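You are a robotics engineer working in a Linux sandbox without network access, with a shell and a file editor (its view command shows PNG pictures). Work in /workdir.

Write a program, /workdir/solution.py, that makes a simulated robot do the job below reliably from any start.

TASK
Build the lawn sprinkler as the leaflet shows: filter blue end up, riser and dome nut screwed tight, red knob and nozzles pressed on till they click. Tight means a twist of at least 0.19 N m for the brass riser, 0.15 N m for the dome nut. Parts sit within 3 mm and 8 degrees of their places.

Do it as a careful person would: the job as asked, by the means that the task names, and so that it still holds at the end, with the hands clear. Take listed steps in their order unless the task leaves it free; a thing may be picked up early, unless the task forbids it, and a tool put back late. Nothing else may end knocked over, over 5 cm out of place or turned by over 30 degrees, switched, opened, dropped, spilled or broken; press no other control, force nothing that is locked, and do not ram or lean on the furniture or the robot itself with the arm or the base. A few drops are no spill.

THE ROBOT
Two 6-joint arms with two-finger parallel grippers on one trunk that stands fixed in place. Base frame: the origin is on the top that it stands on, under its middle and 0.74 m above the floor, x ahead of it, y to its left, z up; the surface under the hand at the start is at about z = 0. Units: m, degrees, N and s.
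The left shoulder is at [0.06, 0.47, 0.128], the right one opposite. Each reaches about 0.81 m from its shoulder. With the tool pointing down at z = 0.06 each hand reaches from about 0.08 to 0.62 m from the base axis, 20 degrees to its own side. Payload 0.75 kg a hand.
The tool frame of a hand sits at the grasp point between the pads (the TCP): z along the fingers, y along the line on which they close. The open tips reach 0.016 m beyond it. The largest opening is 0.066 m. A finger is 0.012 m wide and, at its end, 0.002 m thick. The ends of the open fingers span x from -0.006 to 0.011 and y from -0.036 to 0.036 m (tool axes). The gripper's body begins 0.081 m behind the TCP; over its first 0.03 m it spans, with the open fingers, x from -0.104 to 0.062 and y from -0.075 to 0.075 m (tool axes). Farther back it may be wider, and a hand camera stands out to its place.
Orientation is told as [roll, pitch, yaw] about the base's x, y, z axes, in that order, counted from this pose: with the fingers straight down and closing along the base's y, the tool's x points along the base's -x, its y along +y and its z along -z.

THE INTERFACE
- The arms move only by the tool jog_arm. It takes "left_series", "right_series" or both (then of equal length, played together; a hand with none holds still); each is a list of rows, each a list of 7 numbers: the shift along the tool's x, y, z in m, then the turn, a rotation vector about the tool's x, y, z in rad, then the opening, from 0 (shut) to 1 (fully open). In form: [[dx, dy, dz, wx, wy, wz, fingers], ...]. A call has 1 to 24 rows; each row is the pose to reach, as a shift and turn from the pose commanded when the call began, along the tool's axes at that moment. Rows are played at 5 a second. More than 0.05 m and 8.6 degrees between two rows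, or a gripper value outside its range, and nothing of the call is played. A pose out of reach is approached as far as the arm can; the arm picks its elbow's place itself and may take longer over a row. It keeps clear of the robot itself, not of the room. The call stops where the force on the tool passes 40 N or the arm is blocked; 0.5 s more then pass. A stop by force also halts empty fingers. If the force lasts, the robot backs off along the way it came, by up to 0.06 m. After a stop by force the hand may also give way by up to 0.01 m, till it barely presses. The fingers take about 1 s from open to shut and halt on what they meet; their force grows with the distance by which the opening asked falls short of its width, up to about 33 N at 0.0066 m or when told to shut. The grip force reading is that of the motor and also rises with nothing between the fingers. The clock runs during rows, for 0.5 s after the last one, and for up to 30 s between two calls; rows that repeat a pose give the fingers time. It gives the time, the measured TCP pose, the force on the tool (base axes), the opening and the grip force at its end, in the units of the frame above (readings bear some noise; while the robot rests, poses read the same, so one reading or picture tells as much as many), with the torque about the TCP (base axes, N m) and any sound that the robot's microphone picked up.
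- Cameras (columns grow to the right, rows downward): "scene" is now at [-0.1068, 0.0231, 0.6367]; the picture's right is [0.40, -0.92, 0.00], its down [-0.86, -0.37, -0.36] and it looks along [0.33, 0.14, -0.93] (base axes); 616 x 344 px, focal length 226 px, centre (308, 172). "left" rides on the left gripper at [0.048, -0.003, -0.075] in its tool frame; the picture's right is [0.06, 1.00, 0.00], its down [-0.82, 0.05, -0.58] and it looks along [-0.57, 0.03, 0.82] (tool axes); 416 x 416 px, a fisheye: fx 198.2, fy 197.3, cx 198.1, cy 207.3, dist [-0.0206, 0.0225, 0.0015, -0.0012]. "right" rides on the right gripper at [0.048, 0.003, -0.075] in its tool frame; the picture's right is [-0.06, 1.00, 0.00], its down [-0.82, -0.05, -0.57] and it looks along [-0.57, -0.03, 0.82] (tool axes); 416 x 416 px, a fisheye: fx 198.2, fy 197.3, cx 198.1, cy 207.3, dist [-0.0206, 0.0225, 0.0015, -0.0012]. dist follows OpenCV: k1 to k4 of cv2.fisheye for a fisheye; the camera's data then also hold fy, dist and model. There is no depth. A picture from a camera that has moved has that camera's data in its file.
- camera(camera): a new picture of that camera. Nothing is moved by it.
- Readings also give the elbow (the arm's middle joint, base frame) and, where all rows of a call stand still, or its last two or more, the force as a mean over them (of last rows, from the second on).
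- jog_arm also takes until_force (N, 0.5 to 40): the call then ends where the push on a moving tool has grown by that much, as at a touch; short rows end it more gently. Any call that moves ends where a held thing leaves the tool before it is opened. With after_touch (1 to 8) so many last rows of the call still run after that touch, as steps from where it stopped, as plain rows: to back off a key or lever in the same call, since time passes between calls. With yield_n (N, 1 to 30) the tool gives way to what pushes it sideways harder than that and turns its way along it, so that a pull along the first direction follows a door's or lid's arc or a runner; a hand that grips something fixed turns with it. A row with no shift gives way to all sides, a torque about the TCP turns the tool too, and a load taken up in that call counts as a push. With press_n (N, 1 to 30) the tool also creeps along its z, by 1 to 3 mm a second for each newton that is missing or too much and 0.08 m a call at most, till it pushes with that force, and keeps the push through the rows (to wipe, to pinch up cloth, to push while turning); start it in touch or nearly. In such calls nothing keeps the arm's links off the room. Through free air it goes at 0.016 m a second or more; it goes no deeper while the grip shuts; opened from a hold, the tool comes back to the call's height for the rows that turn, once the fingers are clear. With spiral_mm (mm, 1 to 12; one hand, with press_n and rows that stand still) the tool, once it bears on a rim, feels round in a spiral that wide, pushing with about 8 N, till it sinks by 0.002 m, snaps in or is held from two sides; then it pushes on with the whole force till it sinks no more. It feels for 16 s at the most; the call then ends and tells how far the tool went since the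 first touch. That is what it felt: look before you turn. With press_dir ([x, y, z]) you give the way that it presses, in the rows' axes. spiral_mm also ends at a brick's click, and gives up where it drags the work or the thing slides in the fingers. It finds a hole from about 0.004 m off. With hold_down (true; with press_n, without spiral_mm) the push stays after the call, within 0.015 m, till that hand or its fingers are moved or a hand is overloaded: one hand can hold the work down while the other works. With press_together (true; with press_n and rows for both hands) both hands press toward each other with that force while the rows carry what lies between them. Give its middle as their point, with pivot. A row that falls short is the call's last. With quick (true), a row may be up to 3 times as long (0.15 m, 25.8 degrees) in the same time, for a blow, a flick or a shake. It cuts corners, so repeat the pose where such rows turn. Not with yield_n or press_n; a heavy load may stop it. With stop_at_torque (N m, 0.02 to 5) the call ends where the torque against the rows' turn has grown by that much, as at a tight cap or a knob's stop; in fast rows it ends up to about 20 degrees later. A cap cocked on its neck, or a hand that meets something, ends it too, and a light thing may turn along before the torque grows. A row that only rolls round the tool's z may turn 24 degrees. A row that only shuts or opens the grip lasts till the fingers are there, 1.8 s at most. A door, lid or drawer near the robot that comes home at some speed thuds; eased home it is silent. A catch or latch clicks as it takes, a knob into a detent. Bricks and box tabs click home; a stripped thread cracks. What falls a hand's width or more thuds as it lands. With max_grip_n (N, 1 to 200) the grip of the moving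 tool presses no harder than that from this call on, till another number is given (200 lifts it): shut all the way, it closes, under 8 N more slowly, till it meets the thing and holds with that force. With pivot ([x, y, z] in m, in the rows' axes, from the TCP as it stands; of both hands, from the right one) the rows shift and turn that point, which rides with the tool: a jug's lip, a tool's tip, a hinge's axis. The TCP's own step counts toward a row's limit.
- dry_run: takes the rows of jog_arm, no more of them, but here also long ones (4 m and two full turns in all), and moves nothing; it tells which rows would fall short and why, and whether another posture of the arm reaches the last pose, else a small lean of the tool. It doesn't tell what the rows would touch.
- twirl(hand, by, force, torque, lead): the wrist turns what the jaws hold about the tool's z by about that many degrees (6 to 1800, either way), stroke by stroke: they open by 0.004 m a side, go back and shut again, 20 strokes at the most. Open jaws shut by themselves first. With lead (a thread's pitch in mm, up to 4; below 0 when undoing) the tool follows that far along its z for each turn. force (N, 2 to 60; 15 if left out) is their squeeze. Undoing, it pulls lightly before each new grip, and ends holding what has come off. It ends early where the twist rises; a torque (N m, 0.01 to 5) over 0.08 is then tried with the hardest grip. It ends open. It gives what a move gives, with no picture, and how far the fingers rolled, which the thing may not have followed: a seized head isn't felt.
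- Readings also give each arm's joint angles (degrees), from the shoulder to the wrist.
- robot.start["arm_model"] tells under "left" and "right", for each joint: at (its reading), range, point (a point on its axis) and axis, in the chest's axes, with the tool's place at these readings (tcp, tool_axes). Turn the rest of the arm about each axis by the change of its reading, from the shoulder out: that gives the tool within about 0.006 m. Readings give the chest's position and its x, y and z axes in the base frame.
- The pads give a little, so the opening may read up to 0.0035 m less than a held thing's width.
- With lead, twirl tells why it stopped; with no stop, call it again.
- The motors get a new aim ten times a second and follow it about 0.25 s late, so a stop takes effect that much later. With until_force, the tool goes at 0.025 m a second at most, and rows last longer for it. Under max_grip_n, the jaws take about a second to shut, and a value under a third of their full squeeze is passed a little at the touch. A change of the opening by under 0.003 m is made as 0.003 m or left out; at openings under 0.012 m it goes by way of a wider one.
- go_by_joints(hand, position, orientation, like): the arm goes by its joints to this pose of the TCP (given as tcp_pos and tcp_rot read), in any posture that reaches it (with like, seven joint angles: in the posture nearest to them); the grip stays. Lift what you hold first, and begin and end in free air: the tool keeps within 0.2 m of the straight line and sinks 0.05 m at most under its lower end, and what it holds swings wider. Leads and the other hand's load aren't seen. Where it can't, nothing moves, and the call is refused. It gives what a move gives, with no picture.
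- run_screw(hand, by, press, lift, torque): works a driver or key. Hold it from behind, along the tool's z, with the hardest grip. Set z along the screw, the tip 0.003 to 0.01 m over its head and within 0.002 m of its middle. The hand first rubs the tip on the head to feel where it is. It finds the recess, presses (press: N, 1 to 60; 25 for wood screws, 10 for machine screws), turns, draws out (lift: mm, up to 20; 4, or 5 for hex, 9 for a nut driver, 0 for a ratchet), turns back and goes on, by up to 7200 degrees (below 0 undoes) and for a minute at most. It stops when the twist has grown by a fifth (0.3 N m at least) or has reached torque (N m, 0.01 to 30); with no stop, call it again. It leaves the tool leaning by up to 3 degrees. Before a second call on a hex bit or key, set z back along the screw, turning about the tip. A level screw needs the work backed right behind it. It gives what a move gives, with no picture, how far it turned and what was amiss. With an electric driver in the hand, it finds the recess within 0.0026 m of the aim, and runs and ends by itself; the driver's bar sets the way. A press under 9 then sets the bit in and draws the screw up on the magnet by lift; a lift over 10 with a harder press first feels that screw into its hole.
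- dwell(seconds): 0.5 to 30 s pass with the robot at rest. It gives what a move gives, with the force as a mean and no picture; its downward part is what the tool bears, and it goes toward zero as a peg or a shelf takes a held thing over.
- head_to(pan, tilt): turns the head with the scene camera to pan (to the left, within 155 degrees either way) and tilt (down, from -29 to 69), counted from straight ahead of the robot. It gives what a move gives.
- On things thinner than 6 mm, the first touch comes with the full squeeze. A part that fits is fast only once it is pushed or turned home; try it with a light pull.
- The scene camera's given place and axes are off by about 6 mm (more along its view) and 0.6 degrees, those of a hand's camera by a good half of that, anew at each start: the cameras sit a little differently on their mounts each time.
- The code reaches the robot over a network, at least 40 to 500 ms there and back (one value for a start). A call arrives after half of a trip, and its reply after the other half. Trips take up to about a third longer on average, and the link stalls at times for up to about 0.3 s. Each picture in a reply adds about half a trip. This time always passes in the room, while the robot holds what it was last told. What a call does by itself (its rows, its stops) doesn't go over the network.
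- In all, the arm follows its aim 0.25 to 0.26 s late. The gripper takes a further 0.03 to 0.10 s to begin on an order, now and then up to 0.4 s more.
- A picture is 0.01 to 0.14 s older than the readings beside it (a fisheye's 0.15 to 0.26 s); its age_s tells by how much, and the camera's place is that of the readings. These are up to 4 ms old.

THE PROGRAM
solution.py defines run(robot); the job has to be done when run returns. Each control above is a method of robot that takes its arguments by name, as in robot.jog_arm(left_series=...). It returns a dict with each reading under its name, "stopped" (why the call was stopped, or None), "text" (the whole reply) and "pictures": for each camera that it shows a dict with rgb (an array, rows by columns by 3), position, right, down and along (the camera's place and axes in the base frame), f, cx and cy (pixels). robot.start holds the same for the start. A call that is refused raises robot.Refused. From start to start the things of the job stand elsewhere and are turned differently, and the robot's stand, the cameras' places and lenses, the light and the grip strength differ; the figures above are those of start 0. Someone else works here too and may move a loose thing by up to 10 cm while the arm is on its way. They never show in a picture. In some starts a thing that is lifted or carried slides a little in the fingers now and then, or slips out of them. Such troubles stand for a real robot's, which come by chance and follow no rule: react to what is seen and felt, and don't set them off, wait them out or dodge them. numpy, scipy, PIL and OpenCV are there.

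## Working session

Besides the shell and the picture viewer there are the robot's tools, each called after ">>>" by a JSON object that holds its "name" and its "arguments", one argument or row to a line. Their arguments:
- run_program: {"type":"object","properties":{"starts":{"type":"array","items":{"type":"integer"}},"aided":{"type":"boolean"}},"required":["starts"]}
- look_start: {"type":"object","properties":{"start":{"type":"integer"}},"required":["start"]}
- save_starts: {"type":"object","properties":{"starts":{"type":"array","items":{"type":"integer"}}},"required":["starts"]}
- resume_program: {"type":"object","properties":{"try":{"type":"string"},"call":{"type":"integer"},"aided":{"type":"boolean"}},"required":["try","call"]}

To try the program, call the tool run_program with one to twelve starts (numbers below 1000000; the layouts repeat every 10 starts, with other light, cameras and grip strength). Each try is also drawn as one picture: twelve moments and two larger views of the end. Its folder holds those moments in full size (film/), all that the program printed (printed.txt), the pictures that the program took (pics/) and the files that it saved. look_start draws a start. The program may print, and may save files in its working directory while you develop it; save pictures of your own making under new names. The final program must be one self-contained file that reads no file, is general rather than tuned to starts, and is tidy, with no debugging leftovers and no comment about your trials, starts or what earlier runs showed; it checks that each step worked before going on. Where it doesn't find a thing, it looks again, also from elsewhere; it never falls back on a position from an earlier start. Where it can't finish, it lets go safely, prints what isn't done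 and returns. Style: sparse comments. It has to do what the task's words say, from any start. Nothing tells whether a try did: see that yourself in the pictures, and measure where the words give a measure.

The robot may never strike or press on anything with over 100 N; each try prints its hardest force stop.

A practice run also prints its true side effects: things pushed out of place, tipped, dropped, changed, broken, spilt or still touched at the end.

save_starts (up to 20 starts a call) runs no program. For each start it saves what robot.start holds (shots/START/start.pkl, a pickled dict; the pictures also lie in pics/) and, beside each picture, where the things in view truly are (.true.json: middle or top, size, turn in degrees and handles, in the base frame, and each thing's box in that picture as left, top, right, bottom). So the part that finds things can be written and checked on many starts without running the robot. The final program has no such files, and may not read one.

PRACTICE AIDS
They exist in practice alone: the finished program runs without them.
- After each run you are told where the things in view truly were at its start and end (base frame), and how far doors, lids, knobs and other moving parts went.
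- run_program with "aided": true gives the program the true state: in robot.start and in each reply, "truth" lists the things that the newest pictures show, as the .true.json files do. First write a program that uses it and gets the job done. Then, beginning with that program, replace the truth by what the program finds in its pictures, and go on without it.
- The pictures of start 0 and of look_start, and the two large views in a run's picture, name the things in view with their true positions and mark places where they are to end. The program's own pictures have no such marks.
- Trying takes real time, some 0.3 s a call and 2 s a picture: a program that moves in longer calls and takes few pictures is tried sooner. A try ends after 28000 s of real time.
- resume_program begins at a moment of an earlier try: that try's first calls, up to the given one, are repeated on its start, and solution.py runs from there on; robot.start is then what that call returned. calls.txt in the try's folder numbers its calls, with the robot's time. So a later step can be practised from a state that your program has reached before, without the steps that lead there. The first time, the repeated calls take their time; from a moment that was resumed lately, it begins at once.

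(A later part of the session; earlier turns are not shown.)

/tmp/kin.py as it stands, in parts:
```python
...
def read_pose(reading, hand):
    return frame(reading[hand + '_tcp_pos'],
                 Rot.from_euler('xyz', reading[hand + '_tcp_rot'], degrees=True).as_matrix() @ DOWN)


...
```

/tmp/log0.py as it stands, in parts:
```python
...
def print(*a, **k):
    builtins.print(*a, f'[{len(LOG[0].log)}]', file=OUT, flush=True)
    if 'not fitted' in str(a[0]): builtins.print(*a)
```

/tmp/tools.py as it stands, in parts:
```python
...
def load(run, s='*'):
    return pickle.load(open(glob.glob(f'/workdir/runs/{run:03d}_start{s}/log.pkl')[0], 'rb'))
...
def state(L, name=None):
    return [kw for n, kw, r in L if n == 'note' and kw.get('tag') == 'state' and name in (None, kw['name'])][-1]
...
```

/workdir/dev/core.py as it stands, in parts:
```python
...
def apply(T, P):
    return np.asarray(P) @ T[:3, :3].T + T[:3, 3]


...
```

>>> {"name": "run_program", "arguments": {
  "starts": [120,121,122,123,124,125,126,127,128,129]
}}

```text
start 120: the program ran to its end; ended at 4126 s after 1932 calls; force stops 0; side effects: sp jet2 on the floor; picture: runs/054_start120/film.png
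truly, at the start (base frame, m): sprinkler foot middle [0.157, 0.073, 0.023], turned -90.0 degrees; water filter middle [0.09, -0.241, 0.018], turned -89.0 degrees; nylon bush middle [0.354, -0.164, 0.018], turned 108.0 degrees; nylon bush middle [0.339, -0.117, 0.018], turned 108.0 degrees; sprinkler rotor middle [0.313, 0.336, 0.016], turned -76.0 degrees; brass riser middle [0.03, -0.11, 0.013], turned -17.0 degrees; spray nozzle middle [0.278, 0.195, 0.008], turned -6.0 degrees; spray nozzle middle [0.196, 0.524, 0.008], turned 153.0 degrees; spray nozzle middle [0.201, 0.211, 0.008], turned 16.0 degrees; dome nut middle [0.346, 0.085, 0.012], turned -105.0 degrees; flow knob middle [0.216, -0.259, 0.008], turned -132.0 degrees; parts board middle [0.338, -0.115, 0.01], turned 108.0 degrees
truly, at the end (base frame, m): sprinkler foot middle [0.197, 0.075, 0.023], turned -88.0 degrees; sprinkler rotor middle [0.202, 0.112, 0.118], turned -18.0 degrees; brass riser middle [0.196, 0.096, 0.091], turned -59.0 degrees; spray nozzle middle [0.217, 0.161, 0.137], turned 34.0 degrees; spray nozzle middle [0.13, 0.081, 0.137], turned 71.0 degrees; dome nut middle [0.196, 0.096, 0.151], turned -107.0 degrees; flow knob middle [0.199, 0.034, 0.044], turned -170.0 degrees
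the red knob is in place
the filter is in place
the riser has moved
the riser is in place
the bush is in place
the rotor is in place
the bush is in place
the dome nut is in place
the nozzle is in place
the nozzle is in place
the left arm was held up: stopped in row 5 (left hand): the held thing left the tool; the commanded pose is now the measured one
the nozzle was not found
the nozzle was not found
the nozzle was not found
the nozzle was not found
the nozzle was not found
the nozzle was not found
the nozzle was not found
the nozzle could not be fitted
not fitted: nozzle

start 121: the program ran to its end; ended at 2014 s after 1158 calls; force stops 0; side effects: none; picture: runs/054_start121/film.png
truly, at the start (base frame, m): sprinkler foot middle [0.347, 0.125, 0.023], turned 134.0 degrees; water filter middle [0.439, -0.097, 0.018], turned 47.0 degrees; nylon bush middle [0.17, -0.082, 0.018], turned 35.0 degrees; nylon bush middle [0.211, -0.054, 0.018], turned 35.0 degrees; sprinkler rotor middle [0.52, 0.339, 0.016], turned 32.0 degrees; brass riser middle [0.547, 0.035, 0.013], turned -88.0 degrees; spray nozzle middle [0.483, 0.183, 0.008], turned 161.0 degrees; spray nozzle middle [0.479, -0.01, 0.008], turned 53.0 degrees; spray nozzle middle [0.596, 0.22, 0.008], turned 158.0 degrees; dome nut middle [0.419, -0.041, 0.012], turned -31.0 degrees; flow knob middle [0.387, -0.13, 0.008], turned -137.0 degrees; leaflet middle [0.227, 0.301, 0.133], turned 58.0 degrees; parts board middle [0.213, -0.052, 0.01], turned 35.0 degrees
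truly, at the end (base frame, m): sprinkler foot middle [0.347, 0.125, 0.023], turned 134.0 degrees; nylon bush middle [0.362, 0.109, 0.134], turned -96.0 degrees; sprinkler rotor middle [0.374, 0.096, 0.118], turned -137.0 degrees; brass riser middle [0.362, 0.11, 0.091], turned -177.0 degrees; spray nozzle middle [0.296, 0.094, 0.137], turned 12.0 degrees; spray nozzle middle [0.382, 0.173, 0.137], turned 22.0 degrees; spray nozzle middle [0.408, 0.059, 0.137], turned 82.0 degrees; dome nut middle [0.362, 0.11, 0.151], turned -29.0 degrees; flow knob middle [0.319, 0.154, 0.044], turned -126.0 degrees
the red knob is in place
the filter is in place
the riser is in place
the bush is in place
the rotor is in place
the bush is in place
the dome nut is in place
the nozzle is in place
the nozzle is in place
the nozzle is in place
the sprinkler is built

start 122: the program ran to its end; ended at 2689 s after 1593 calls; force stops 0; side effects: none; picture: runs/054_start122/film.png
truly, at the start (base frame, m): sprinkler foot middle [0.296, 0.021, 0.023], turned 43.0 degrees; water filter middle [0.681, -0.211, 0.018], turned -162.0 degrees; nylon bush middle [0.628, -0.181, 0.018], turned 96.0 degrees; nylon bush middle [0.623, -0.132, 0.018], turned 96.0 degrees; sprinkler rotor middle [0.11, 0.235, 0.016], turned -124.0 degrees; brass riser middle [0.376, -0.125, 0.013], turned -168.0 degrees; spray nozzle middle [0.486, 0.055, 0.008], turned -156.0 degrees; spray nozzle middle [0.387, 0.159, 0.008], turned -126.0 degrees; spray nozzle middle [0.138, 0.115, 0.008], turned 35.0 degrees; dome nut middle [0.52, -0.396, 0.012], turned -43.0 degrees; flow knob middle [0.461, -0.276, 0.008], turned 24.0 degrees; leaflet middle [0.176, -0.263, 0.133], turned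 144.0 degrees; parts board middle [0.622, -0.13, 0.01], turned 96.0 degrees
truly, at the end (base frame, m): sprinkler foot middle [0.294, 0.02, 0.023], turned 44.0 degrees; nylon bush middle [0.279, 0.005, 0.098], turned -154.0 degrees; nylon bush middle [0.279, 0.005, 0.134], turned -91.0 degrees; sprinkler rotor middle [0.296, 0.006, 0.118], turned -87.0 degrees; brass riser middle [0.279, 0.005, 0.091], turned -179.0 degrees; spray nozzle middle [0.247, -0.055, 0.137], turned -135.0 degrees; spray nozzle middle [0.242, 0.062, 0.138], turned 43.0 degrees; spray nozzle middle [0.346, 0.008, 0.137], turned -45.0 degrees; dome nut middle [0.279, 0.005, 0.151], turned -63.0 degrees; flow knob middle [0.324, 0.048, 0.044], turned 24.0 degrees
the red knob is in place
the filter is in place
the riser is in place
the bush is not home
the bush is not where it was
the bush was not found
the bush is in place
the rotor is in place
the bush is in place
the dome nut is in place
the nozzle is in place
the nozzle is in place
the nozzle does not go on
the nozzle is in place
the sprinkler is built

start 123: the program ran to its end; ended at 2190 s after 1197 calls; force stops 0; side effects: none; picture: runs/054_start123/film.png
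truly, at the start (base frame, m): sprinkler foot middle [0.492, 0.08, 0.023], turned 46.0 degrees; water filter middle [0.457, -0.297, 0.018], turned -145.0 degrees; nylon bush middle [0.564, -0.182, 0.018], turned 109.0 degrees; nylon bush middle [0.548, -0.135, 0.018], turned 109.0 degrees; sprinkler rotor middle [0.097, 0.114, 0.016], turned 140.0 degrees; brass riser middle [0.374, -0.136, 0.013], turned -65.0 degrees; spray nozzle middle [0.291, 0.295, 0.008], turned -30.0 degrees; spray nozzle middle [0.075, 0.234, 0.008], turned -43.0 degrees; spray nozzle middle [0.313, 0.107, 0.008], turned -23.0 degrees; dome nut middle [0.526, -0.283, 0.012], turned 86.0 degrees; flow knob middle [0.406, -0.237, 0.008], turned 100.0 degrees; parts board middle [0.547, -0.133, 0.01], turned 109.0 degrees; leaflet middle [0.257, -0.371, 0.133], turned 129.0 degrees
truly, at the end (base frame, m): sprinkler foot middle [0.463, 0.103, 0.023], turned 41.0 degrees; nylon bush middle [0.447, 0.089, 0.134], turned 55.0 degrees; sprinkler rotor middle [0.457, 0.075, 0.118], turned -144.0 degrees; brass riser middle [0.447, 0.09, 0.091], turned -121.0 degrees; spray nozzle middle [0.379, 0.082, 0.137], turned 77.0 degrees; spray nozzle middle [0.475, 0.151, 0.137], turned 79.0 degrees; spray nozzle middle [0.486, 0.034, 0.137], turned 138.0 degrees; dome nut middle [0.447, 0.09, 0.151], turned -60.0 degrees; flow knob middle [0.494, 0.13, 0.044], turned -110.0 degrees; leaflet middle [0.257, -0.371, 0.133], turned 129.0 degrees
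the red knob is in place
the filter is in place
the riser is in place
the bush is in place
the rotor is in place
the bush is in place
the dome nut is in place
the nozzle is in place
the nozzle is in place
the nozzle is in place
the sprinkler is built

start 124: the program ran to its end; ended at 2125 s after 1246 calls; force stops 0; side effects: none; picture: runs/054_start124/film.png
truly, at the start (base frame, m): sprinkler foot middle [0.418, 0.098, 0.023], turned 34.0 degrees; water filter middle [0.279, 0.137, 0.007], turned -26.0 degrees; nylon bush middle [0.22, -0.199, 0.018], turned 35.0 degrees; nylon bush middle [0.261, -0.17, 0.018], turned 35.0 degrees; sprinkler rotor middle [0.5, 0.338, 0.016], turned 36.0 degrees; brass riser middle [0.278, -0.008, 0.013], turned -57.0 degrees; spray nozzle middle [0.43, -0.111, 0.008], turned 7.0 degrees; spray nozzle middle [0.658, 0.294, 0.008], turned -145.0 degrees; dome nut middle [0.176, -0.021, 0.012], turned 37.0 degrees; flow knob middle [0.191, 0.107, 0.008], turned -102.0 degrees; parts board middle [0.263, -0.169, 0.01], turned 35.0 degrees
truly, at the end (base frame, m): sprinkler foot middle [0.419, 0.099, 0.023], turned 41.0 degrees; nylon bush middle [0.403, 0.085, 0.134], turned 60.0 degrees; sprinkler rotor middle [0.42, 0.086, 0.118], turned -87.0 degrees; brass riser middle [0.403, 0.085, 0.091], turned -170.0 degrees; spray nozzle middle [0.373, 0.024, 0.137], turned 7.0 degrees; spray nozzle middle [0.471, 0.089, 0.137], turned 46.0 degrees; spray nozzle middle [0.366, 0.142, 0.137], turned 110.0 degrees; dome nut middle [0.403, 0.085, 0.151], turned 110.0 degrees; flow knob middle [0.449, 0.126, 0.044], turned -35.0 degrees
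the red knob is in place
the filter is in place
the riser is in place
the bush is in place
the rotor is in place
the bush is in place
the dome nut is in place
the nozzle is in place
the nozzle sits askew in the fingers
the nozzle is in place
the nozzle is in place
the sprinkler is built

start 125: the program ran to its end; ended at 3092 s after 1528 calls; force stops 0; side effects: none; picture: runs/054_start125/film.png
truly, at the start (base frame, m): sprinkler foot middle [0.318, 0.022, 0.023], turned -44.0 degrees; water filter middle [0.299, -0.126, 0.018], turned -99.0 degrees; nylon bush middle [0.531, -0.18, 0.018], turned 127.0 degrees; nylon bush middle [0.501, -0.139, 0.018], turned 127.0 degrees; sprinkler rotor middle [0.133, 0.171, 0.016], turned -128.0 degrees; brass riser middle [0.518, -0.263, 0.013], turned -54.0 degrees; spray nozzle middle [0.16, 0.34, 0.008], turned 23.0 degrees; spray nozzle middle [0.075, 0.01, 0.008], turned -69.0 degrees; spray nozzle middle [0.099, 0.345, 0.008], turned 23.0 degrees; dome nut middle [0.598, -0.139, 0.012], turned 161.0 degrees; flow knob middle [0.397, -0.219, 0.008], turned -31.0 degrees; parts board middle [0.5, -0.138, 0.01], turned 127.0 degrees; leaflet middle [0.183, -0.297, 0.133], turned 150.0 degrees
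truly, at the end (base frame, m): sprinkler foot middle [0.315, 0.024, 0.023], turned -45.0 degrees; nylon bush middle [0.3, 0.039, 0.134], turned -153.0 degrees; sprinkler rotor middle [0.317, 0.041, 0.118], turned -82.0 degrees; brass riser middle [0.301, 0.039, 0.091], turned -121.0 degrees; spray nozzle middle [0.274, -0.024, 0.137], turned 101.0 degrees; spray nozzle middle [0.258, 0.093, 0.137], turned -23.0 degrees; spray nozzle middle [0.367, 0.048, 0.137], turned 0.0 degrees; dome nut middle [0.301, 0.039, 0.151], turned -131.0 degrees; flow knob middle [0.344, -0.005, 0.044], turned -112.0 degrees
the red knob is in place
the filter is in place
the riser is in place
the bush is in place
the rotor is in place
the bush is in place
the dome nut is in place
the nozzle is in place
the nozzle is in place
the nozzle does not go on
the nozzle is in place
the sprinkler is built

start 126: the program ran to its end; ended at 1688 s after 1054 calls; force stops 0; side effects: none; picture: runs/054_start126/film.png
truly, at the start (base frame, m): sprinkler foot middle [0.191, 0.141, 0.023], turned -138.0 degrees; water filter middle [0.287, 0.236, 0.018], turned 124.0 degrees; nylon bush middle [0.398, 0.469, 0.018], turned -112.0 degrees; nylon bush middle [0.38, 0.423, 0.018], turned -112.0 degrees; sprinkler rotor middle [0.028, -0.174, 0.016], turned 146.0 degrees; brass riser middle [0.141, 0.334, 0.013], turned -4.0 degrees; spray nozzle middle [0.037, 0.165, 0.008], turned -126.0 degrees; spray nozzle middle [-0.019, 0.211, 0.008], turned 99.0 degrees; spray nozzle middle [0.093, -0.022, 0.008], turned -139.0 degrees; dome nut middle [0.191, 0.42, 0.012], turned -55.0 degrees; flow knob middle [0.442, 0.353, 0.008], turned 166.0 degrees; parts board middle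 [0.379, 0.421, 0.01], turned -112.0 degrees; leaflet middle [0.525, 0.07, 0.133], turned -151.0 degrees
truly, at the end (base frame, m): sprinkler foot middle [0.191, 0.142, 0.023], turned -138.0 degrees; sprinkler rotor middle [0.19, 0.155, 0.118], turned 94.0 degrees; brass riser middle [0.206, 0.156, 0.091], turned 122.0 degrees; spray nozzle middle [0.237, 0.216, 0.137], turned 27.0 degrees; spray nozzle middle [0.244, 0.099, 0.137], turned 95.0 degrees; spray nozzle middle [0.139, 0.152, 0.137], turned 20.0 degrees; dome nut middle [0.206, 0.156, 0.151], turned 48.0 degrees; flow knob middle [0.16, 0.114, 0.044], turned -124.0 degrees
the red knob is in place
the filter is in place
the riser is in place
the bush is in place
the rotor is in place
the bush is in place
the dome nut is in place
the nozzle is in place
the nozzle is in place
the nozzle is in place
the sprinkler is built

start 127: the program ran to its end; ended at 1765 s after 1078 calls; force stops 0; side effects: none; picture: runs/054_start127/film.png
truly, at the start (base frame, m): sprinkler foot middle [0.302, -0.095, 0.023], turned 24.0 degrees; water filter middle [0.163, -0.352, 0.018], turned 169.0 degrees; nylon bush middle [0.219, -0.385, 0.018], turned 84.0 degrees; nylon bush middle [0.225, -0.335, 0.018], turned 84.0 degrees; sprinkler rotor middle [0.068, 0.188, 0.016], turned 74.0 degrees; brass riser middle [0.076, -0.098, 0.013], turned 77.0 degrees; spray nozzle middle [0.219, 0.138, 0.008], turned -140.0 degrees; spray nozzle middle [0.127, 0.073, 0.008], turned 66.0 degrees; spray nozzle middle [0.203, 0.298, 0.008], turned 24.0 degrees; dome nut middle [0.252, -0.472, 0.012], turned 35.0 degrees; flow knob middle [0.299, -0.384, 0.008], turned 164.0 degrees; parts board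 middle [0.225, -0.333, 0.01], turned 84.0 degrees
truly, at the end (base frame, m): sprinkler foot middle [0.303, -0.111, 0.023], turned 19.0 degrees; sprinkler rotor middle [0.273, -0.133, 0.118], turned 147.0 degrees; brass riser middle [0.283, -0.118, 0.091], turned 57.0 degrees; spray nozzle middle [0.246, -0.176, 0.137], turned -68.0 degrees; spray nozzle middle [0.35, -0.121, 0.137], turned -69.0 degrees; spray nozzle middle [0.251, -0.058, 0.137], turned -17.0 degrees; dome nut middle [0.283, -0.118, 0.151], turned 72.0 degrees; flow knob middle [0.341, -0.098, 0.044], turned 155.0 degrees
the red knob is in place
the filter is in place
the riser is in place
the bush is in place
the rotor is in place
the bush is in place
the dome nut is not in the fingers
the dome nut is in place
the nozzle is in place
the nozzle is in place
the nozzle is in place
the sprinkler is built

start 128: the program ran to its end; ended at 2233 s after 1254 calls; force stops 0; side effects: none; picture: runs/054_start128/film.png
truly, at the start (base frame, m): sprinkler foot middle [0.291, 0.113, 0.023], turned -103.0 degrees; water filter middle [0.038, -0.141, 0.018], turned -26.0 degrees; nylon bush middle [0.108, -0.168, 0.018], turned 92.0 degrees; nylon bush middle [0.107, -0.118, 0.018], turned 92.0 degrees; sprinkler rotor middle [0.009, 0.271, 0.016], turned 147.0 degrees; brass riser middle [0.287, -0.371, 0.013], turned -149.0 degrees; spray nozzle middle [0.215, 0.282, 0.008], turned 121.0 degrees; spray nozzle middle [0.06, 0.124, 0.008], turned -175.0 degrees; spray nozzle middle [0.321, 0.274, 0.008], turned 87.0 degrees; dome nut middle [0.193, -0.333, 0.012], turned 75.0 degrees; flow knob middle [-0.008, -0.297, 0.008], turned 178.0 degrees
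truly, at the end (base frame, m): sprinkler foot middle [0.291, 0.114, 0.023], turned -103.0 degrees; nylon bush middle [0.295, 0.135, 0.134], turned 122.0 degrees; sprinkler rotor middle [0.303, 0.12, 0.118], turned -152.0 degrees; brass riser middle [0.295, 0.134, 0.091], turned -178.0 degrees; spray nozzle middle [0.227, 0.137, 0.137], turned 69.0 degrees; spray nozzle middle [0.326, 0.075, 0.137], turned 82.0 degrees; spray nozzle middle [0.331, 0.192, 0.137], turned 174.0 degrees; dome nut middle [0.295, 0.134, 0.151], turned 76.0 degrees; flow knob middle [0.282, 0.074, 0.044], turned 151.0 degrees
the red knob is in place
the filter is in place
the right arm was held up: stopped in row 7 (right hand): the held thing left the tool; the commanded pose is now the measured one
the riser is in place
the bush is in place
the left arm was held up: stopped in row 6 (left hand): the held thing left the tool; the commanded pose is now the measured one
the rotor is not where it was
the rotor is in place
the bush is in place
the dome nut is in place
the left arm was held up: stopped in row 24 (left hand): the held thing left the tool; the commanded pose is now the measured one
the nozzle is in place
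the nozzle is in place
the nozzle is in place
the sprinkler is built

start 129: the program ran to its end; ended at 2400 s after 1281 calls; force stops 0; side effects: none; picture: runs/054_start129/film.png
truly, at the start (base frame, m): sprinkler foot middle [0.392, 0.111, 0.023], turned 42.0 degrees; water filter middle [0.517, -0.015, 0.018], turned -119.0 degrees; nylon bush middle [0.146, -0.129, 0.018], turned 73.0 degrees; nylon bush middle [0.161, -0.081, 0.018], turned 73.0 degrees; sprinkler rotor middle [0.479, 0.415, 0.016], turned -113.0 degrees; brass riser middle [0.149, -0.26, 0.013], turned 157.0 degrees; spray nozzle middle [0.609, 0.204, 0.008], turned 141.0 degrees; spray nozzle middle [0.315, 0.211, 0.008], turned 143.0 degrees; spray nozzle middle [0.663, 0.076, 0.008], turned 43.0 degrees; dome nut middle [0.47, 0.006, 0.012], turned -120.0 degrees; flow knob middle [0.203, 0.071, 0.008], turned 150.0 degrees; parts board middle [0.161, -0.079, 0.01], turned 73.0 degrees; leaflet middle [0.142, 0.254, 0.133], turned 37.0 degrees
truly, at the end (base frame, m): sprinkler foot middle [0.392, 0.111, 0.023], turned 42.0 degrees; nylon bush middle [0.376, 0.097, 0.134], turned -16.0 degrees; sprinkler rotor middle [0.366, 0.084, 0.118], turned 145.0 degrees; brass riser middle [0.376, 0.097, 0.091], turned 119.0 degrees; spray nozzle middle [0.348, 0.159, 0.137], turned 121.0 degrees; spray nozzle middle [0.444, 0.091, 0.137], turned 96.0 degrees; spray nozzle middle [0.337, 0.042, 0.137], turned -40.0 degrees; dome nut middle [0.376, 0.097, 0.151], turned -34.0 degrees; flow knob middle [0.422, 0.138, 0.044], turned -177.0 degrees
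the red knob is in place
the filter is in place
the riser is in place
the bush is not where it was
the bush is in place
the rotor is in place
the left arm was held up: stopped in row 6 (left hand): the held thing left the tool; the commanded pose is now the measured one
the bush is in place
the dome nut is in place
the nozzle is in place
the nozzle is in place
the nozzle is in place
the sprinkler is built
```

```bash
cd /workdir/runs/054_start120; grep -n "left the tool" calls.txt | cut -c1-200; n=$(grep -n "left the tool" calls.txt | head -1 | cut -d: -f1); sed -n "$((n-22)),$((n+4))p" calls.txt | cut -c1-220; cat ../../dev/pics.py; tail -5 printed.txt; sed -n 120,196p ../../dev/room.py
```

```text
"""usage: pics.py folder t0 t1 [cols] -> /tmp/a.png, crops of the hand pictures taken in that time"""
from tools import *
import sys, os
d = sys.argv[1]; t0, t1 = map(float, sys.argv[2:4])
times = [float(l.split()[1]) for l in open(d + '/calls.txt') if l.split()[-1] == 'camera']
files = sorted([f for f in os.listdir(d + '/pics') if f.endswith('png') and not f.startswith('000')], key=lambda f: int(f.split('_')[0]))
ims = []
for t, f in zip(times, files):
    if t0 <= t <= t1 and 'scene' not in f:
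        im = cv2.imread(d + '/pics/' + f)[::-1, ::-1, ::-1][110:350, 98:338]
        im = up(im, 0.85); cv2.putText(im, f'{t:.0f} {f[:-4]}', (3, 13), 0, 0.45, (255, 255, 255)); ims.append(im)
print(len(times), len(files), len(ims)); grid(ims, int(sys.argv[4]) if len(sys.argv) > 4 else 7)
the nozzle was not found
the nozzle was not found
the nozzle was not found
the nozzle could not be fitted
not fitted: nozzle
        return corner(np.maximum.reduce(faces + [p[..., 2] - EASEL[1, 1]]), np.abs(p[..., 1]) - EASEL_HALF) - 0.0025

    def clearance(self, arm, Q, gap=None, handling=None):
        """The least room that is left around the arm in each posture.

        With `handling`, that thing is no obstacle, nor is the other arm, which will make way."""
        P, r = body(arm, Q, max(arm.opening * JAW, arm.gap) if gap is None else gap, not handling)
        n = len(UPPER)
        above = P[..., 2] - self.ground(P)
        d = np.minimum(self.distance(P, [handling]), above + 0.003 + 5 * np.minimum(above - r, 0))
        d[:, -n:] = self.from_leaflet(P[:, -n:])
        if not handling:
            other = self.arms[arm is self.arms[0]]
            centres, radii = body(other, other.q, JAW)
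            d = np.minimum(d, from_balls(P, centres[0], radii + 0.02))
        hand = slice(0, -n - len(FORE))
        d[:, hand] = np.minimum(d[:, hand], from_balls(P[:, hand], P[:, None, -n:], r[-n:] + 0.005))
        return (d - r).min(1)

    def route(self, arm, goal, margin=0.025):
        """A clear path to a posture, as low and as short as may be."""
        if leeway(goal) < -2.5:
            raise Trouble(f'the {arm.hand} arm cannot reach')
        start = arm.q
        ends = self.clearance(arm, [start, goal])

        def raised(q, t):
            return q + t * np.r_[0, min(q[1], -15) - q[1], 65 - q[2], 0, 0, 0]

        def tried(corners, margin):
            path = np.vstack([np.linspace(a, b, int(np.abs(b - a).max() / 2.5) + 2)
                              for a, b in zip(corners, corners[1:])])
            tips = arm.chain.fk(path)[:, :3, 3]
            needed = np.minimum.reduce([np.full(len(path), margin)] + [
                room - 0.003 + 0.15 * np.linalg.norm(tips - tip, axis=1) for room, tip in zip(ends, tips[[0, -1]])])
            for part in (slice(2, None, 5), slice(None)):
                if len(path[part]) and (self.clearance(arm, path[part]) < needed[part]).any():
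                    return None
            return path

        plans = [[start, goal]]
        plans += [[start, raised(start, t), raised(goal, t), goal] for t in (0.08, 0.16, 0.3, 0.5, 0.75, 1)]
        for k in range(400):
            noise = self.random.normal(size=(2, 6)) * [1, 1, 1, 2, 2, 3] * (2 + k / 15)
            plans.append([start] + [np.clip(raised(q, self.random.uniform()) + e, *LIMITS.T)
                                    for q, e in zip((start, goal), noise)] + [goal])
        for corners in plans:
            path = tried(corners, margin)
            if path is not None:
                return path
        raise Trouble(f'no clear way for the {arm.hand} arm')

    def go(self, arm, goal, margin=0.025):
        arm.follow(self.route(arm, goal, margin))

    def viewpoints(self, arm, point, span, lean, floor, offset=-0.15):
        """Clear postures in which the hand's camera sees a point, with the hand at least `floor` up."""
        n, rng = 3000, self.random
        R = (Rot.from_rotvec(heading(rng.uniform(0, 360, n)).T * rng.uniform(0, lean, (n, 1))).as_matrix()
             @ about('z', rng.uniform(0, 360, n)) @ DOWN)
        ahead = unit(rng.normal([offset, 0, 1], [0.06, 0.08, 0], (n, 3))) * rng.uniform(*span, (n, 1))
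        Q = arm.chain.ik(frame(point - (R @ (arm.mount[:3, 3] + ahead)[..., None])[..., 0], R))
        Q = Q[(leeway(Q) > 4) & (np.abs(Q[:, 3]) < 80)][:250]
        if not len(Q):
            return Q
        return Q[(self.clearance(arm, Q, JAW) > 0.4 * floor) & (body(arm, Q, JAW)[0][..., 2].min(1) > floor)]

    def hand_over(self, arm):
        """Gets the other arm out of this one's way."""
        self.park(self.arms[arm is self.arms[0]])

    def park(self, arm):
        """Lifts an arm out of the other's way and out of the scene camera's view."""
        postures = np.array([[waist, -25, 75, 0, 100, 0] for waist in (-25, -45, 0)], float)
        goal = postures[np.argmax(np.minimum(self.clearance(arm, postures), 0.05))]
        if np.abs(arm.q - goal).max() > 8:
            self.go(arm, goal)sed: invalid option -- '2'
Usage: sed [OPTION]... {script-only-if-no-other-script} [input-file]...

  -n, --quiet, --silent
                 suppress automatic printing of pattern space
      --debug
                 annotate program execution
  -e script, --expression=script
                 add the script to the commands to be executed
  -f script-file, --file=script-file
                 add the contents of script-file to the commands to be executed
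  --follow-symlinks
                 follow symlinks when processing in place
  -i[SUFFIX], --in-place[=SUFFIX]
                 edit files in place (makes backup if SUFFIX supplied)
  -l N, --line-length=N
                 specify the desired line-wrap length for the 'l' command
  --posix
                 disable all GNU extensions.
  -E, -r, --regexp-extended
                 use extended regular expressions in the script
                 (for portability use POSIX -E).
  -s, --separate
                 consider files as separate rather than as a single,
                 continuous long stream.
      --sandbox
                 operate in sandbox mode (disable e/r/w commands).
  -u, --unbuffered
                 load minimal amounts of data from the input files and flush
                 the output buffers more often
  -z, --null-data
                 separate lines by NUL characters
      --help     display this help and exit
      --version  output version information and exit

If no -e, --expression, -f, or --file option is given, then the first
non-option argument is taken as the sed script to interpret.  All
remaining arguments are names of input files; if no input files are
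specified, then the standard input is read.

GNU sed home page: <https://www.gnu.org/software/sed/>.
General help using GNU software: <https://www.gnu.org/gethelp/>.
```

```bash
cd /workdir/runs/054_start120; ls film; head -3 calls.txt; awk '{print $3}' calls.txt | sort | uniq -c; grep -n head_to calls.txt | awk '{printf "%s ", $2}' | cut -c1-400; echo; ls pics | sed -n '330,336p'
```

```text
00_0s.png
01_151s.png
02_397s.png
03_944s.png
04_1631s.png
05_2093s.png
06_2331s.png
07_2691s.png
08_3232s.png
09_3614s.png
10_3791s.png
11_4126s.png
1 0.9 s go_by_joints
2 1.7 s go_by_joints
3 1.8 s camera
   1932 s
3.6 6.2 23.3 26.4 28.7 1627.8 1631.0 1633.2 1979.4 1982.7 1984.8 2328.1 2331.2 2333.4 2685.6 2688.8 2690.9 3062.7 3065.8 3068.0 3426.6 3429.8 3432.0 3787.4 3790.5 3792.7 

1316_right.png
131_right.json
131_right.png
1320_left.json
1320_left.png
1322_right.json
1322_right.png
```

```bash
cd /workdir/dev; export PYTHONPATH=$PYTHONPATH:.; awk '$2>1530 && $2<1630 {printf "%s:%s:%s ", $1, $2, substr($4,1,3)}' ../runs/054_start120/calls.txt | cut -c1-1500; echo; python3 pics.py ../runs/054_start120 1520 1630 6; cat ../runs/054_start120/pics/1316_right.json | head -c 600
```

```text
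890:1530.8:jog 891:1531.8:jog 892:1532.8:jog 893:1533.8:jog 894:1534.8:jog 895:1535.8:jog 896:1536.8:jog 897:1537.8:jog 898:1538.8:jog 899:1539.9:jog 900:1540.9:jog 901:1541.9:jog 902:1542.9:jog 903:1543.9:jog 904:1544.9:jog 905:1545.9:jog 906:1546.9:jog 907:1547.9:jog 908:1548.8:jog 909:1550.2:jog 910:1551.6:jog 911:1553.0:jog 912:1554.4:jog 913:1555.6:jog 914:1558.0:jog 915:1567.7:jog 916:1567.7:cam 917:1569.7:jog 918:1569.7:cam 919:1571.5:jog 920:1572.5:jog 921:1573.5:jog 922:1574.5:jog 923:1575.4:jog 924:1576.6:jog 925:1578.8:jog 926:1584.3:jog 927:1585.8:jog 928:1586.5:go_ 929:1587.9:jog 930:1593.4:jog 931:1594.6:jog 932:1599.9:jog 933:1600.0:cam 934:1605.5:jog 935:1610.9:jog 936:1610.9:cam 937:1616.7:jog 938:1621.2:jog 939:1621.3:cam 940:1625.8:jog 941:1627.8:hea 942:1627.9:cam 

495 495 5
{"position": [0.3565, -0.2455, 0.178], "right": [-0.9742, -0.039, -0.222], "down": [-0.2143, 0.4645, 0.8592], "along": [0.0697, 0.8847, -0.4609], "f": 198.2, "cx": 198.1, "cy": 207.3, "fy": 197.3, "dist": [-0.0206, 0.0225, 0.0015, -0.0012], "model": "fisheye", "age_s": 0.225}
```

View /tmp/a.png

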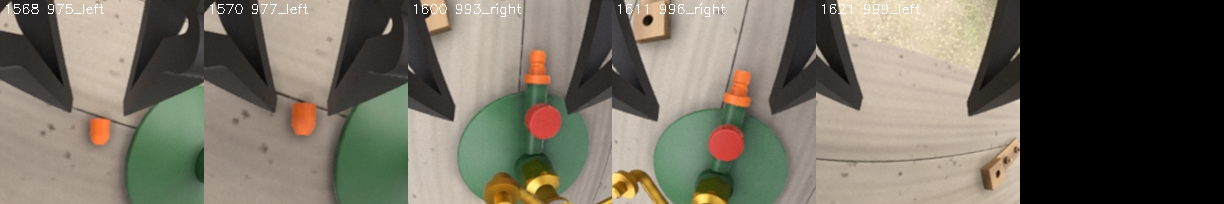

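```bash
cd /workdir/dev; for f in 977_left 999_left; do head -c 200 ../runs/054_start120/pics/$f.json; echo; done; cat arm.py | sed -n 1,150p; cat slips.py
```

```text
{"position": [0.195, 0.2249, 0.1241], "right": [-0.3588, 0.9265, -0.1135], "down": [0.8972, 0.3759, 0.232], "along": [0.2576, -0.0187, -0.9661], "f": 198.2, "cx": 198.1, "cy": 207.3, "fy": 197.3, "dis
{"position": [0.3971, 0.1965, 0.1863], "right": [-0.0441, 0.8701, -0.4909], "down": [0.9513, 0.1865, 0.2453], "along": [0.305, -0.4562, -0.836], "f": 198.2, "cx": 198.1, "cy": 207.3, "fy": 197.3, "dis


# ---------------------------------------------------------------- moving an arm

JAW = 0.066
STIFFNESS = np.array([1.25, 4.4, 4.0, 0.5, 1.7, 0.18])  # N m for each degree that a joint trails


class Trouble(Exception):
    """Something went wrong that a new attempt may mend."""


class Halt(Trouble):
    """A move ended before its last row."""


class Link:
    """The robot, its latest readings and the clicks heard so far."""

    def __init__(self, robot):
        self.robot, self.reading, self.clicks = robot, robot.start, 0

    def call(self, name, **arguments):
        try:
            self.reading = getattr(self.robot, name)(**arguments)
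        except self.robot.Refused as refusal:
            raise Trouble(f'{name} was refused: {refusal}') from None
        heard = self.reading['text'].partition('heard')[2].partition('\n')[0]
        self.clicks += 'click' in heard or 'snap' in heard
        return self.reading

    def picture(self, camera):
        return View(self.robot.camera(camera=camera)['pictures'][camera])


class Arm:
    """Postures and poses are the true ones, but for `read`, `goal` and `aim`, which are the motors'."""

    def __init__(self, link, hand):
        side = 1 if hand == 'left' else -1
        self.link, self.hand = link, hand
        self.stated = Chain([0.06, 0.47 * side, 0.128], -side)
        self.chain, self.offset = self.stated, np.zeros(6)
        self.mount = inv(self.stated.fk(self.read)) @ View(link.reading['pictures'][hand]).pose
        self.opening, self.load, self.grasp, self.held = 1.0, None, None, None
        self.aim = self.slack = None

    @property
    def read(self):
        """The joint readings, sharpened by those of the tool's pose."""
        q = read_joints(self.link.reading, self.hand)
        weight = np.repeat([15.0, 1.0], 3)
        J = self.stated.jacobian(q) * weight[:, None]
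        miss = difference(read_pose(self.link.reading, self.hand), self.stated.fk(q)) * weight
        return q + np.degrees(np.linalg.solve(J.T @ J + np.eye(6), J.T @ miss))

    @property
    def q(self):
        return self.read + self.offset

    @property
    def pose(self):
        return self.chain.fk(self.q)

    @property
    def end(self):
        """Where the lower end of the held thing is."""
        return apply(self.pose, self.grasp[:3, 3])

    @property
    def gap(self):
        return self.link.reading[self.hand + '_finger_gap']

    @property
    def empty(self):
        return self.gap < 4 * MM

    @property
    def force(self):
        return np.array(self.link.reading[self.hand + '_wrist_force'])

    @property
    def torque(self):
        """What the last joint exerts, clockwise as seen from behind the hand."""
        return -float(np.dot(self.link.reading[self.hand + '_moment'], read_pose(self.link.reading, self.hand)[:3, 2]))

    def lag(self, q):
        """How far each joint trails its aim for its weight, and how far either way for its friction."""
        points, axes, T = self.stated.joints(q)
        elbow, wrist, tip = ((np.cross(p - points, -Z) * axes).sum(1) for p in (points[2], points[4], T[:3, 3]))
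        sag = [0, -1.1 * elbow[1] - 1.3 * wrist[1] - 0.7 * tip[1], 0.05 - 1.9 * wrist[2] - 0.3 * tip[2],
               -2.7 * tip[3], -1.8 * tip[4], 0]
        drag = [0.22, 0.15 + 1.15 * abs(wrist[1]), 0.18 + 0.9 * abs(wrist[2]), 0.15, 0.1 + 1.1 * abs(tip[4]), 0.3]
        return np.array(sag), np.array(drag)

    def sync(self):
        """Makes the commanded pose known, at the start and after a stop."""
        self.slack = np.zeros(6)
        self.aim = self.read + self.lag(self.read)[0]
        T = self.stated.fk(self.aim)
        self.link.call('go_by_joints', hand=self.hand, position=T[:3, 3].tolist(),
                       orientation=Rot.from_matrix(T[:3, :3] @ DOWN).as_euler('xyz', degrees=True).tolist(),
                       like=np.insert(self.aim, 2, 0).tolist())

    def rows(self, aims):
        D = inv(self.stated.fk(self.aim)) @ self.stated.fk(aims)
        rows = np.column_stack([D[:, :3, 3], rotvec(D[:, :3, :3]), np.full(len(D), self.opening)])
        return {self.hand + '_series': rows.tolist()}

    def play(self, aims, **options):
        for k in range(0, len(aims), 24):
            part = np.array(aims[k:k + 24])
            reply = self.link.call('jog_arm', **self.rows(part), **options)
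            self.aim = part[-1]
            if reply['stopped'] or 'as far as the arm can' in reply['text']:
                self.sync()
                raise Halt(f'the {self.hand} arm was held up: {reply["stopped"] or "out of reach"}')

    def drive(self, postures, push=np.zeros(3), rest=2):
        """Goes through postures, a row each; `push` is a force to exert at the end."""
        aims, last = [], self.read
        for goal in np.array(postures) - self.offset:
            sag, drag = self.lag(goal)
            self.slack = np.clip(self.slack + 4 * (goal - last), -drag, drag)
            aims.append(goal + sag + self.slack)
            last = goal
        aims[-1] = aims[-1] + self.chain.jacobian(postures[-1])[:3].T @ push / STIFFNESS
        aims = [self.aim] + aims
        d = difference(self.stated.fk(aims[1:]), self.stated.fk(aims[:-1]))
        counts = (np.linalg.norm(d.reshape(-1, 2, 3), axis=2) // [0.046, 0.14] + 1).max(1).astype(int)
        self.play([aim for a, b, n in zip(aims, aims[1:], counts) for aim in np.linspace(a, b, n + 1)[1:]]
                  + aims[-1:] * rest)

    def nudge(self, shift):
        """A small shift with no turn commanded, which the motors follow best."""
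        drag = 0.8 * self.lag(self.read)[1]
        gain = np.degrees(np.linalg.inv(self.stated.jacobian(self.aim))[:, :3])
        effect = np.radians(self.chain.jacobian(self.q)[:3])
        slack, step = np.clip(self.slack, -drag, drag), shift
        for _ in range(40):
            moved = slack + gain @ step - np.clip(slack + gain @ step, -drag, drag)
            step = step + 0.7 * (shift - effect @ moved)
        aims = self.stated.ik(shifted(self.stated.fk(self.aim), np.array([step, step])))
        if leeway(aims).min() < -3:
            raise Trouble(f'the {self.hand} arm cannot reach')
        self.slack = np.clip(slack + aims[-1] - self.aim, -drag, drag)
        self.play(aims)

    def follow(self, path, pace=0.04):
        """Follows a densely sampled path, by at most `pace` a row, easing in and out."""
from tools import *
import sys
def things(r):
    T=r.get('truth') or []
    return T if isinstance(T,list) else T['things']
for d in sorted(sum([glob.glob(f'/workdir/runs/{int(a):03d}_start*/log.pkl') for a in sys.argv[1:]],[])):
    L=pickle.load(open(d,'rb'))
    for i,(n,kw,r) in enumerate(L):
        if n not in('note','camera') and r.get('stopped') and 'left the tool' in r['stopped']:
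            h='left' if 'left hand' in r['stopped'] else 'right'
            kind=[k['kind'] for m,k,_ in L[:i] if m=='note' and k.get('tag')=='pregrasp'][-1]; name=kind.split()[-1]
            p=np.array(r[h+'_tcp_pos'])
            after=[t for m,k,q in L[i+6:i+80] if m=='camera' for t in things(q) if name in t['name'] and t['centre'][2]<0.06]
            t=min(after,key=lambda t:np.linalg.norm(np.array(t['centre'])[:2]-p[:2])) if after else None
            print(d[14:25],i,kind,(p*1000).round(),'->',t and (t['centre'],t['tilt']), 'heard' in r['text'])
```

View /workdir/runs/054_start120/film/04_1631s.png

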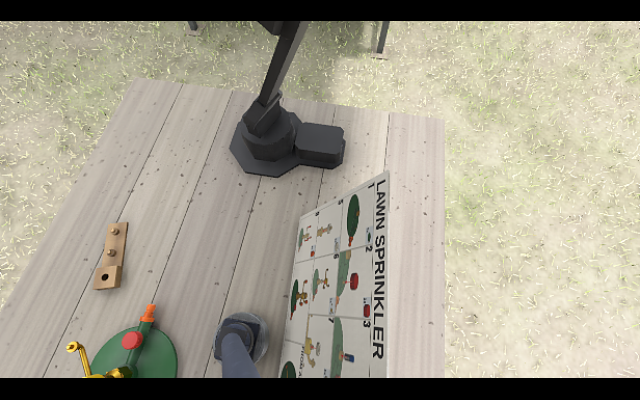

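```bash
cd /workdir/dev; export PYTHONPATH=$PYTHONPATH:.; sed -n 150,165p arm.py; cat > slips.py <<'E'
from tools import *
import sys
def things(r):
    T=r.get('truth') or []
    return T if isinstance(T,list) else T['things']
for d in sorted(sum([glob.glob(f'/workdir/runs/{int(a):03d}_start*/log.pkl') for a in sys.argv[1:]],[])):
    try: L=pickle.load(open(d,'rb'))
    except Exception: continue
    for i,(n,kw,r) in enumerate(L):
        if n not in('note','camera') and r.get('stopped') and 'left the tool' in r['stopped']:
            h='left' if 'left hand' in r['stopped'] else 'right'
            j=[j for j,(m,k,_) in enumerate(L[:i]) if m=='note' and k.get('tag')=='pregrasp'][-1]
            kind=L[j][1]['kind']; name=kind.split()[-1]; p0=L[j][1]['pose'][:3,3]
            g=next(q for m,k,q in L[j:] if m=='jog_arm' and 'max_grip_n' in k)
            p=np.array(r[h+'_tcp_pos'])
            rows=np.array(kw[h+'_series']); k=int(r['stopped'].split('row ')[1].split()[0]); v=np.linalg.norm(rows[k-1,:3]-(rows[k-2,:3] if k>1 else 0))*5
            after=[t for m,k,q in L[i+6:i+80] if m=='camera' for t in things(q) if name in t['name'] and t['centre'][2]<0.06]
            t=min(after,key=lambda t:np.linalg.norm(np.array(t['centre'])[:2]-p[:2])) if after else None
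            print(d[14:25],name,f"dt {r['time_s']-g['time_s']:.1f} far {np.linalg.norm(p-p0)*100:.0f} z {p[2]*100:.0f} v {v:.2f} ->", t and (round(np.linalg.norm(np.array(t['centre'])[:2]-p[:2])*100),t['tilt']))
E
python3 slips.py $(seq 30 46)
```

```text
        """Follows a densely sampled path, by at most `pace` a row, easing in and out."""
        T = self.chain.fk(path)
        d = difference(T[1:], T[:-1])
        effort = np.maximum.reduce([np.linalg.norm(d[:, :3], axis=1) / pace, np.linalg.norm(d[:, 3:], axis=1) / 0.12,
                                    np.abs(np.diff(path, axis=0)).max(1) / 10])
        run = np.r_[0, np.cumsum(effort + 1e-9)]
        steps = np.cumsum(np.r_[0.6, np.ones(int(run[-1])), 0.4]) if run[-1] > 0.6 else np.ones(1)
        self.drive(np.column_stack([np.interp(steps / steps[-1] * run[-1], run, v) for v in path.T]))

    def line(self, start, end, count=12):
        d = difference(end, start) * np.linspace(0, 1, count)[:, None]
        return self.chain.ik(frame(start[:3, 3] + d[:, :3], Rot.from_rotvec(d[:, 3:]).as_matrix() @ start[:3, :3]))

    def glide(self, pose, pace=0.012):
        path = self.line(self.pose, pose)
        if leeway(path).min() < -2.5:
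030_start11 nut dt 4.2 far 14 z 14 v 0.03 -> (2, 124)
031_start11 nut dt 2.4 far 5 z 5 v 0.00 -> (0, 0)
038_start24 riser dt 6.7 far 6 z 6 v 0.01 -> (9, 96)
038_start24 riser dt 2.9 far 8 z 8 v 0.12 -> (1, 0)
038_start24 bush dt 6.9 far 25 z 18 v 0.00 -> (23, 180)
041_start29 rotor dt 1.8 far 7 z 7 v 0.00 -> (3, 0)
041_start38 nozzle dt 11.6 far 25 z 5 v 0.07 -> (6, 1)
042_start32 nozzle dt 11.3 far 18 z 5 v 0.00 -> (1, 0)
042_start33 foot dt 5.0 far 7 z 5 v 0.02 -> (3, 0)
042_start33 nut dt 2.1 far 6 z 6 v 0.00 -> (1, 0)
043_start45 nozzle dt 4.4 far 18 z 13 v 0.17 -> (7, 0)
045_start59 bush dt 6.3 far 25 z 18 v 0.00 -> (4, 12)
046_start76 riser dt 2.0 far 7 z 7 v 0.00 -> (2, 96)
```

```bash
cd /workdir/dev; export PYTHONPATH=$PYTHONPATH:.; cat > carry.py <<'E'
from tools import *
import sys
rec = []
for d in sorted(sum([glob.glob(f'/workdir/runs/{int(a):03d}_start*/log.pkl') for a in sys.argv[1:]],[])):
    try: L=pickle.load(open(d,'rb')); st = state(L, 'surveyed')
    except Exception: continue
    hull = ConvexHull([t['pose'][:2, 3] for t in st['things']] + [(0.06, 0.47), (0.06, -0.47)]).equations
    last = L[0][2]; kind = None; cur = None
    for n,kw,r in L:
        if n == 'note':
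            if kw.get('tag') == 'pregrasp': kind = kw['kind'].split()[-1]
            if kw.get('tag') == 'inhand' and cur is not None:
                P = np.vstack(cur[1]); out = (P[:, :2] @ hull[:, :2].T + hull[:, 2]).max(1)
                rec.append((d[14:25], kind, len(P) / 5, P[:, 2].max() - max(P[0, 2], P[-1, 2]), P[:, 2].max(), out.max() - max(out[0], out[-1], 0), out.max(), np.linalg.norm(np.diff(P, axis=0), axis=1).sum(), np.linalg.norm(P[-1] - P[0]))); cur = None
            continue
        if n == 'camera': continue
        if n == 'jog_arm':
            h = 'left' if 'left_series' in kw else 'right'
            if 'max_grip_n' in kw: cur = (h, [])
            elif cur and cur[0] == h: cur[1].append(apply(read_pose(last, h), np.array(kw[h + '_series'])[:, :3]))
        last = r
A = np.array([r[2:] for r in rec]); print(len(A))
for k, name in enumerate('time extra_z top extra_out out length direct'.split()): print(name, np.percentile(A[:, k], [25, 50, 75, 90, 97, 100]).round(3))
for r in sorted(rec, key=lambda r: -r[5])[:14]: print(r[0], r[1], np.array(r[2:]).round(2))
E
python3 carry.py 42 43 44 45 46
```

```text
679
time [ 4.    5.4   7.4   9.44 11.6  25.2 ]
extra_z [0.01 0.03 0.06 0.14 0.32 0.57]
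top [0.09 0.13 0.2  0.26 0.37 0.64]
extra_out [-0.07 -0.02  0.    0.01  0.04  0.18]
out [-0.07 -0.02  0.    0.02  0.06  0.18]
length [0.21 0.3  0.39 0.59 0.96 1.61]
direct [0.14 0.2  0.27 0.33 0.39 0.52]
044_start57 nozzle [15.6   0.46  0.51  0.18  0.18  1.59  0.38]
045_start68 nozzle [10.8   0.32  0.36  0.11  0.11  1.12  0.26]
045_start66 nozzle [13.4   0.46  0.52  0.09  0.09  1.53  0.3 ]
042_start46 nozzle [13.2   0.42  0.48  0.08  0.08  1.61  0.3 ]
043_start47 nut [7.2  0.   0.18 0.08 0.1  0.55 0.47]
043_start48 nozzle [10.8   0.29  0.34  0.08  0.08  0.68  0.02]
045_start68 nozzle [11.4   0.44  0.49  0.07  0.07  1.09  0.04]
045_start68 nozzle [11.    0.34  0.38  0.07  0.07  0.78  0.02]
043_start50 nozzle [9.   0.23 0.27 0.07 0.07 0.59 0.11]
045_start67 nut [8.4  0.03 0.2  0.07 0.08 0.55 0.42]
043_start40 nozzle [7.2  0.06 0.12 0.06 0.06 0.5  0.11]
046_start66 nozzle [10.6   0.27  0.32  0.06  0.06  0.97  0.35]
042_start25 nozzle [8.6  0.26 0.32 0.06 0.06 1.06 0.24]
043_start49 rotor [20.6   0.11  0.17  0.05  0.06  0.87  0.31]
```

```bash
cd /workdir/dev; cat kin.py | sed -n 1,81p
```

```text
# ---------------------------------------------------------------- the arm's kinematics

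LIMITS = np.array([[-62, 74], [-98, 66], [24, 168], [-124, 124], [16, 119], [-166, 166]], float)
LINKS = np.array([[0, 0, 0], [0, 0, 0], [0.05955, 0, 0.3], [0, 0, 0.2], [0, 0, 0.1], [0, 0, 0.105]])
TOOL = 0.0948


def about(axis, degrees):
    a = np.radians(degrees)
    i, j, k = {'x': (1, 2, 0), 'y': (2, 0, 1), 'z': (0, 1, 2)}[axis]
    R = np.zeros(np.shape(a) + (3, 3))
    R[..., i, i] = R[..., j, j] = np.cos(a)
    R[..., j, i], R[..., i, j], R[..., k, k] = np.sin(a), -np.sin(a), 1
    return R


class Chain:
    def __init__(self, shoulder, sense):
        self.shoulder, self.sense = np.array(shoulder, float), sense

    def links(self, q):
        """Origins and axes of the six links, for one posture or for many."""
        q = np.asarray(q, float)
        p, R, points, axes = self.shoulder + np.zeros(q.shape[:-1] + (3,)), np.eye(3), [], []
        for j, kind in enumerate('zyyzyz'):
            p = p + R @ LINKS[j]
            R = R @ about(kind, q[..., j] * (1 if kind == 'y' else self.sense))
            points.append(p)
            axes.append(R)
        return points, axes

    def joints(self, q):
        """Points and axes of the six joints, and the tool's pose."""
        points, R = self.links(q)
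        axes = [r[:, 1] if kind == 'y' else r[:, 2] * self.sense for r, kind in zip(R, 'zyyzyz')]
        return np.array(points), np.array(axes), frame(points[5] + R[5][:, 2] * TOOL, R[5])

    def fk(self, q):
        points, R = self.links(q)
        return frame(points[5] + R[5][..., 2] * TOOL, R[5])

    def jacobian(self, q, point=None):
        points, axes, T = self.joints(q)
        return np.vstack([np.cross(axes, (T[:3, 3] if point is None else point) - points).T, axes.T])

    def ik(self, T):
        """Joint angles for one pose or for many; not a number where it is out of reach."""
        w = T[..., :3, 3] - T[..., :3, 2] * (TOOL + LINKS[5, 2]) - self.shoulder
        upper, fore = np.linalg.norm(LINKS[2]), LINKS[3, 2] + LINKS[4, 2]
        kink = np.arctan2(LINKS[2, 0], LINKS[2, 2])
        c = ((w * w).sum(-1) - upper ** 2 - fore ** 2) / (2 * upper * fore)
        bend, swing = np.arccos(np.clip(c, -1, 1)), np.arctan2(w[..., 1], w[..., 0])
        lift = (np.arctan2(np.hypot(w[..., 0], w[..., 1]), w[..., 2])
                - np.arctan2(fore * np.sin(bend), upper + fore * c) - kink)
        forearm = about('z', np.degrees(swing)) @ about('y', np.degrees(lift + bend + kink))
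        W = np.swapaxes(forearm, -1, -2) @ T[..., :3, :3]
        q = np.stack([swing * self.sense, lift, bend + kink, np.arctan2(W[..., 1, 2], W[..., 0, 2]) * self.sense,
                      np.arccos(np.clip(W[..., 2, 2], -1, 1)),
                      np.arctan2(W[..., 2, 1], -W[..., 2, 0]) * self.sense], -1)
        return np.where(np.abs(c)[..., None] < 1, np.degrees(q), np.nan)


def leeway(q):
    """Degrees left to the nearest joint limit."""
    return np.nan_to_num(np.minimum(q - LIMITS[:, 0], LIMITS[:, 1] - q).min(-1), nan=-99)


def read_pose(reading, hand):
    return frame(reading[hand + '_tcp_pos'],
                 Rot.from_euler('xyz', reading[hand + '_tcp_rot'], degrees=True).as_matrix() @ DOWN)


def read_joints(reading, hand):
    return np.delete(np.array(reading[hand + '_joint angles'], float), 2)


def grip_axes(azimuth, pitch=0.0):
    """Tool axes: the camera looks toward `azimuth`, and `pitch` swings the fingers that way."""
    return about('z', azimuth) @ about('y', -pitch) @ DOWN
```

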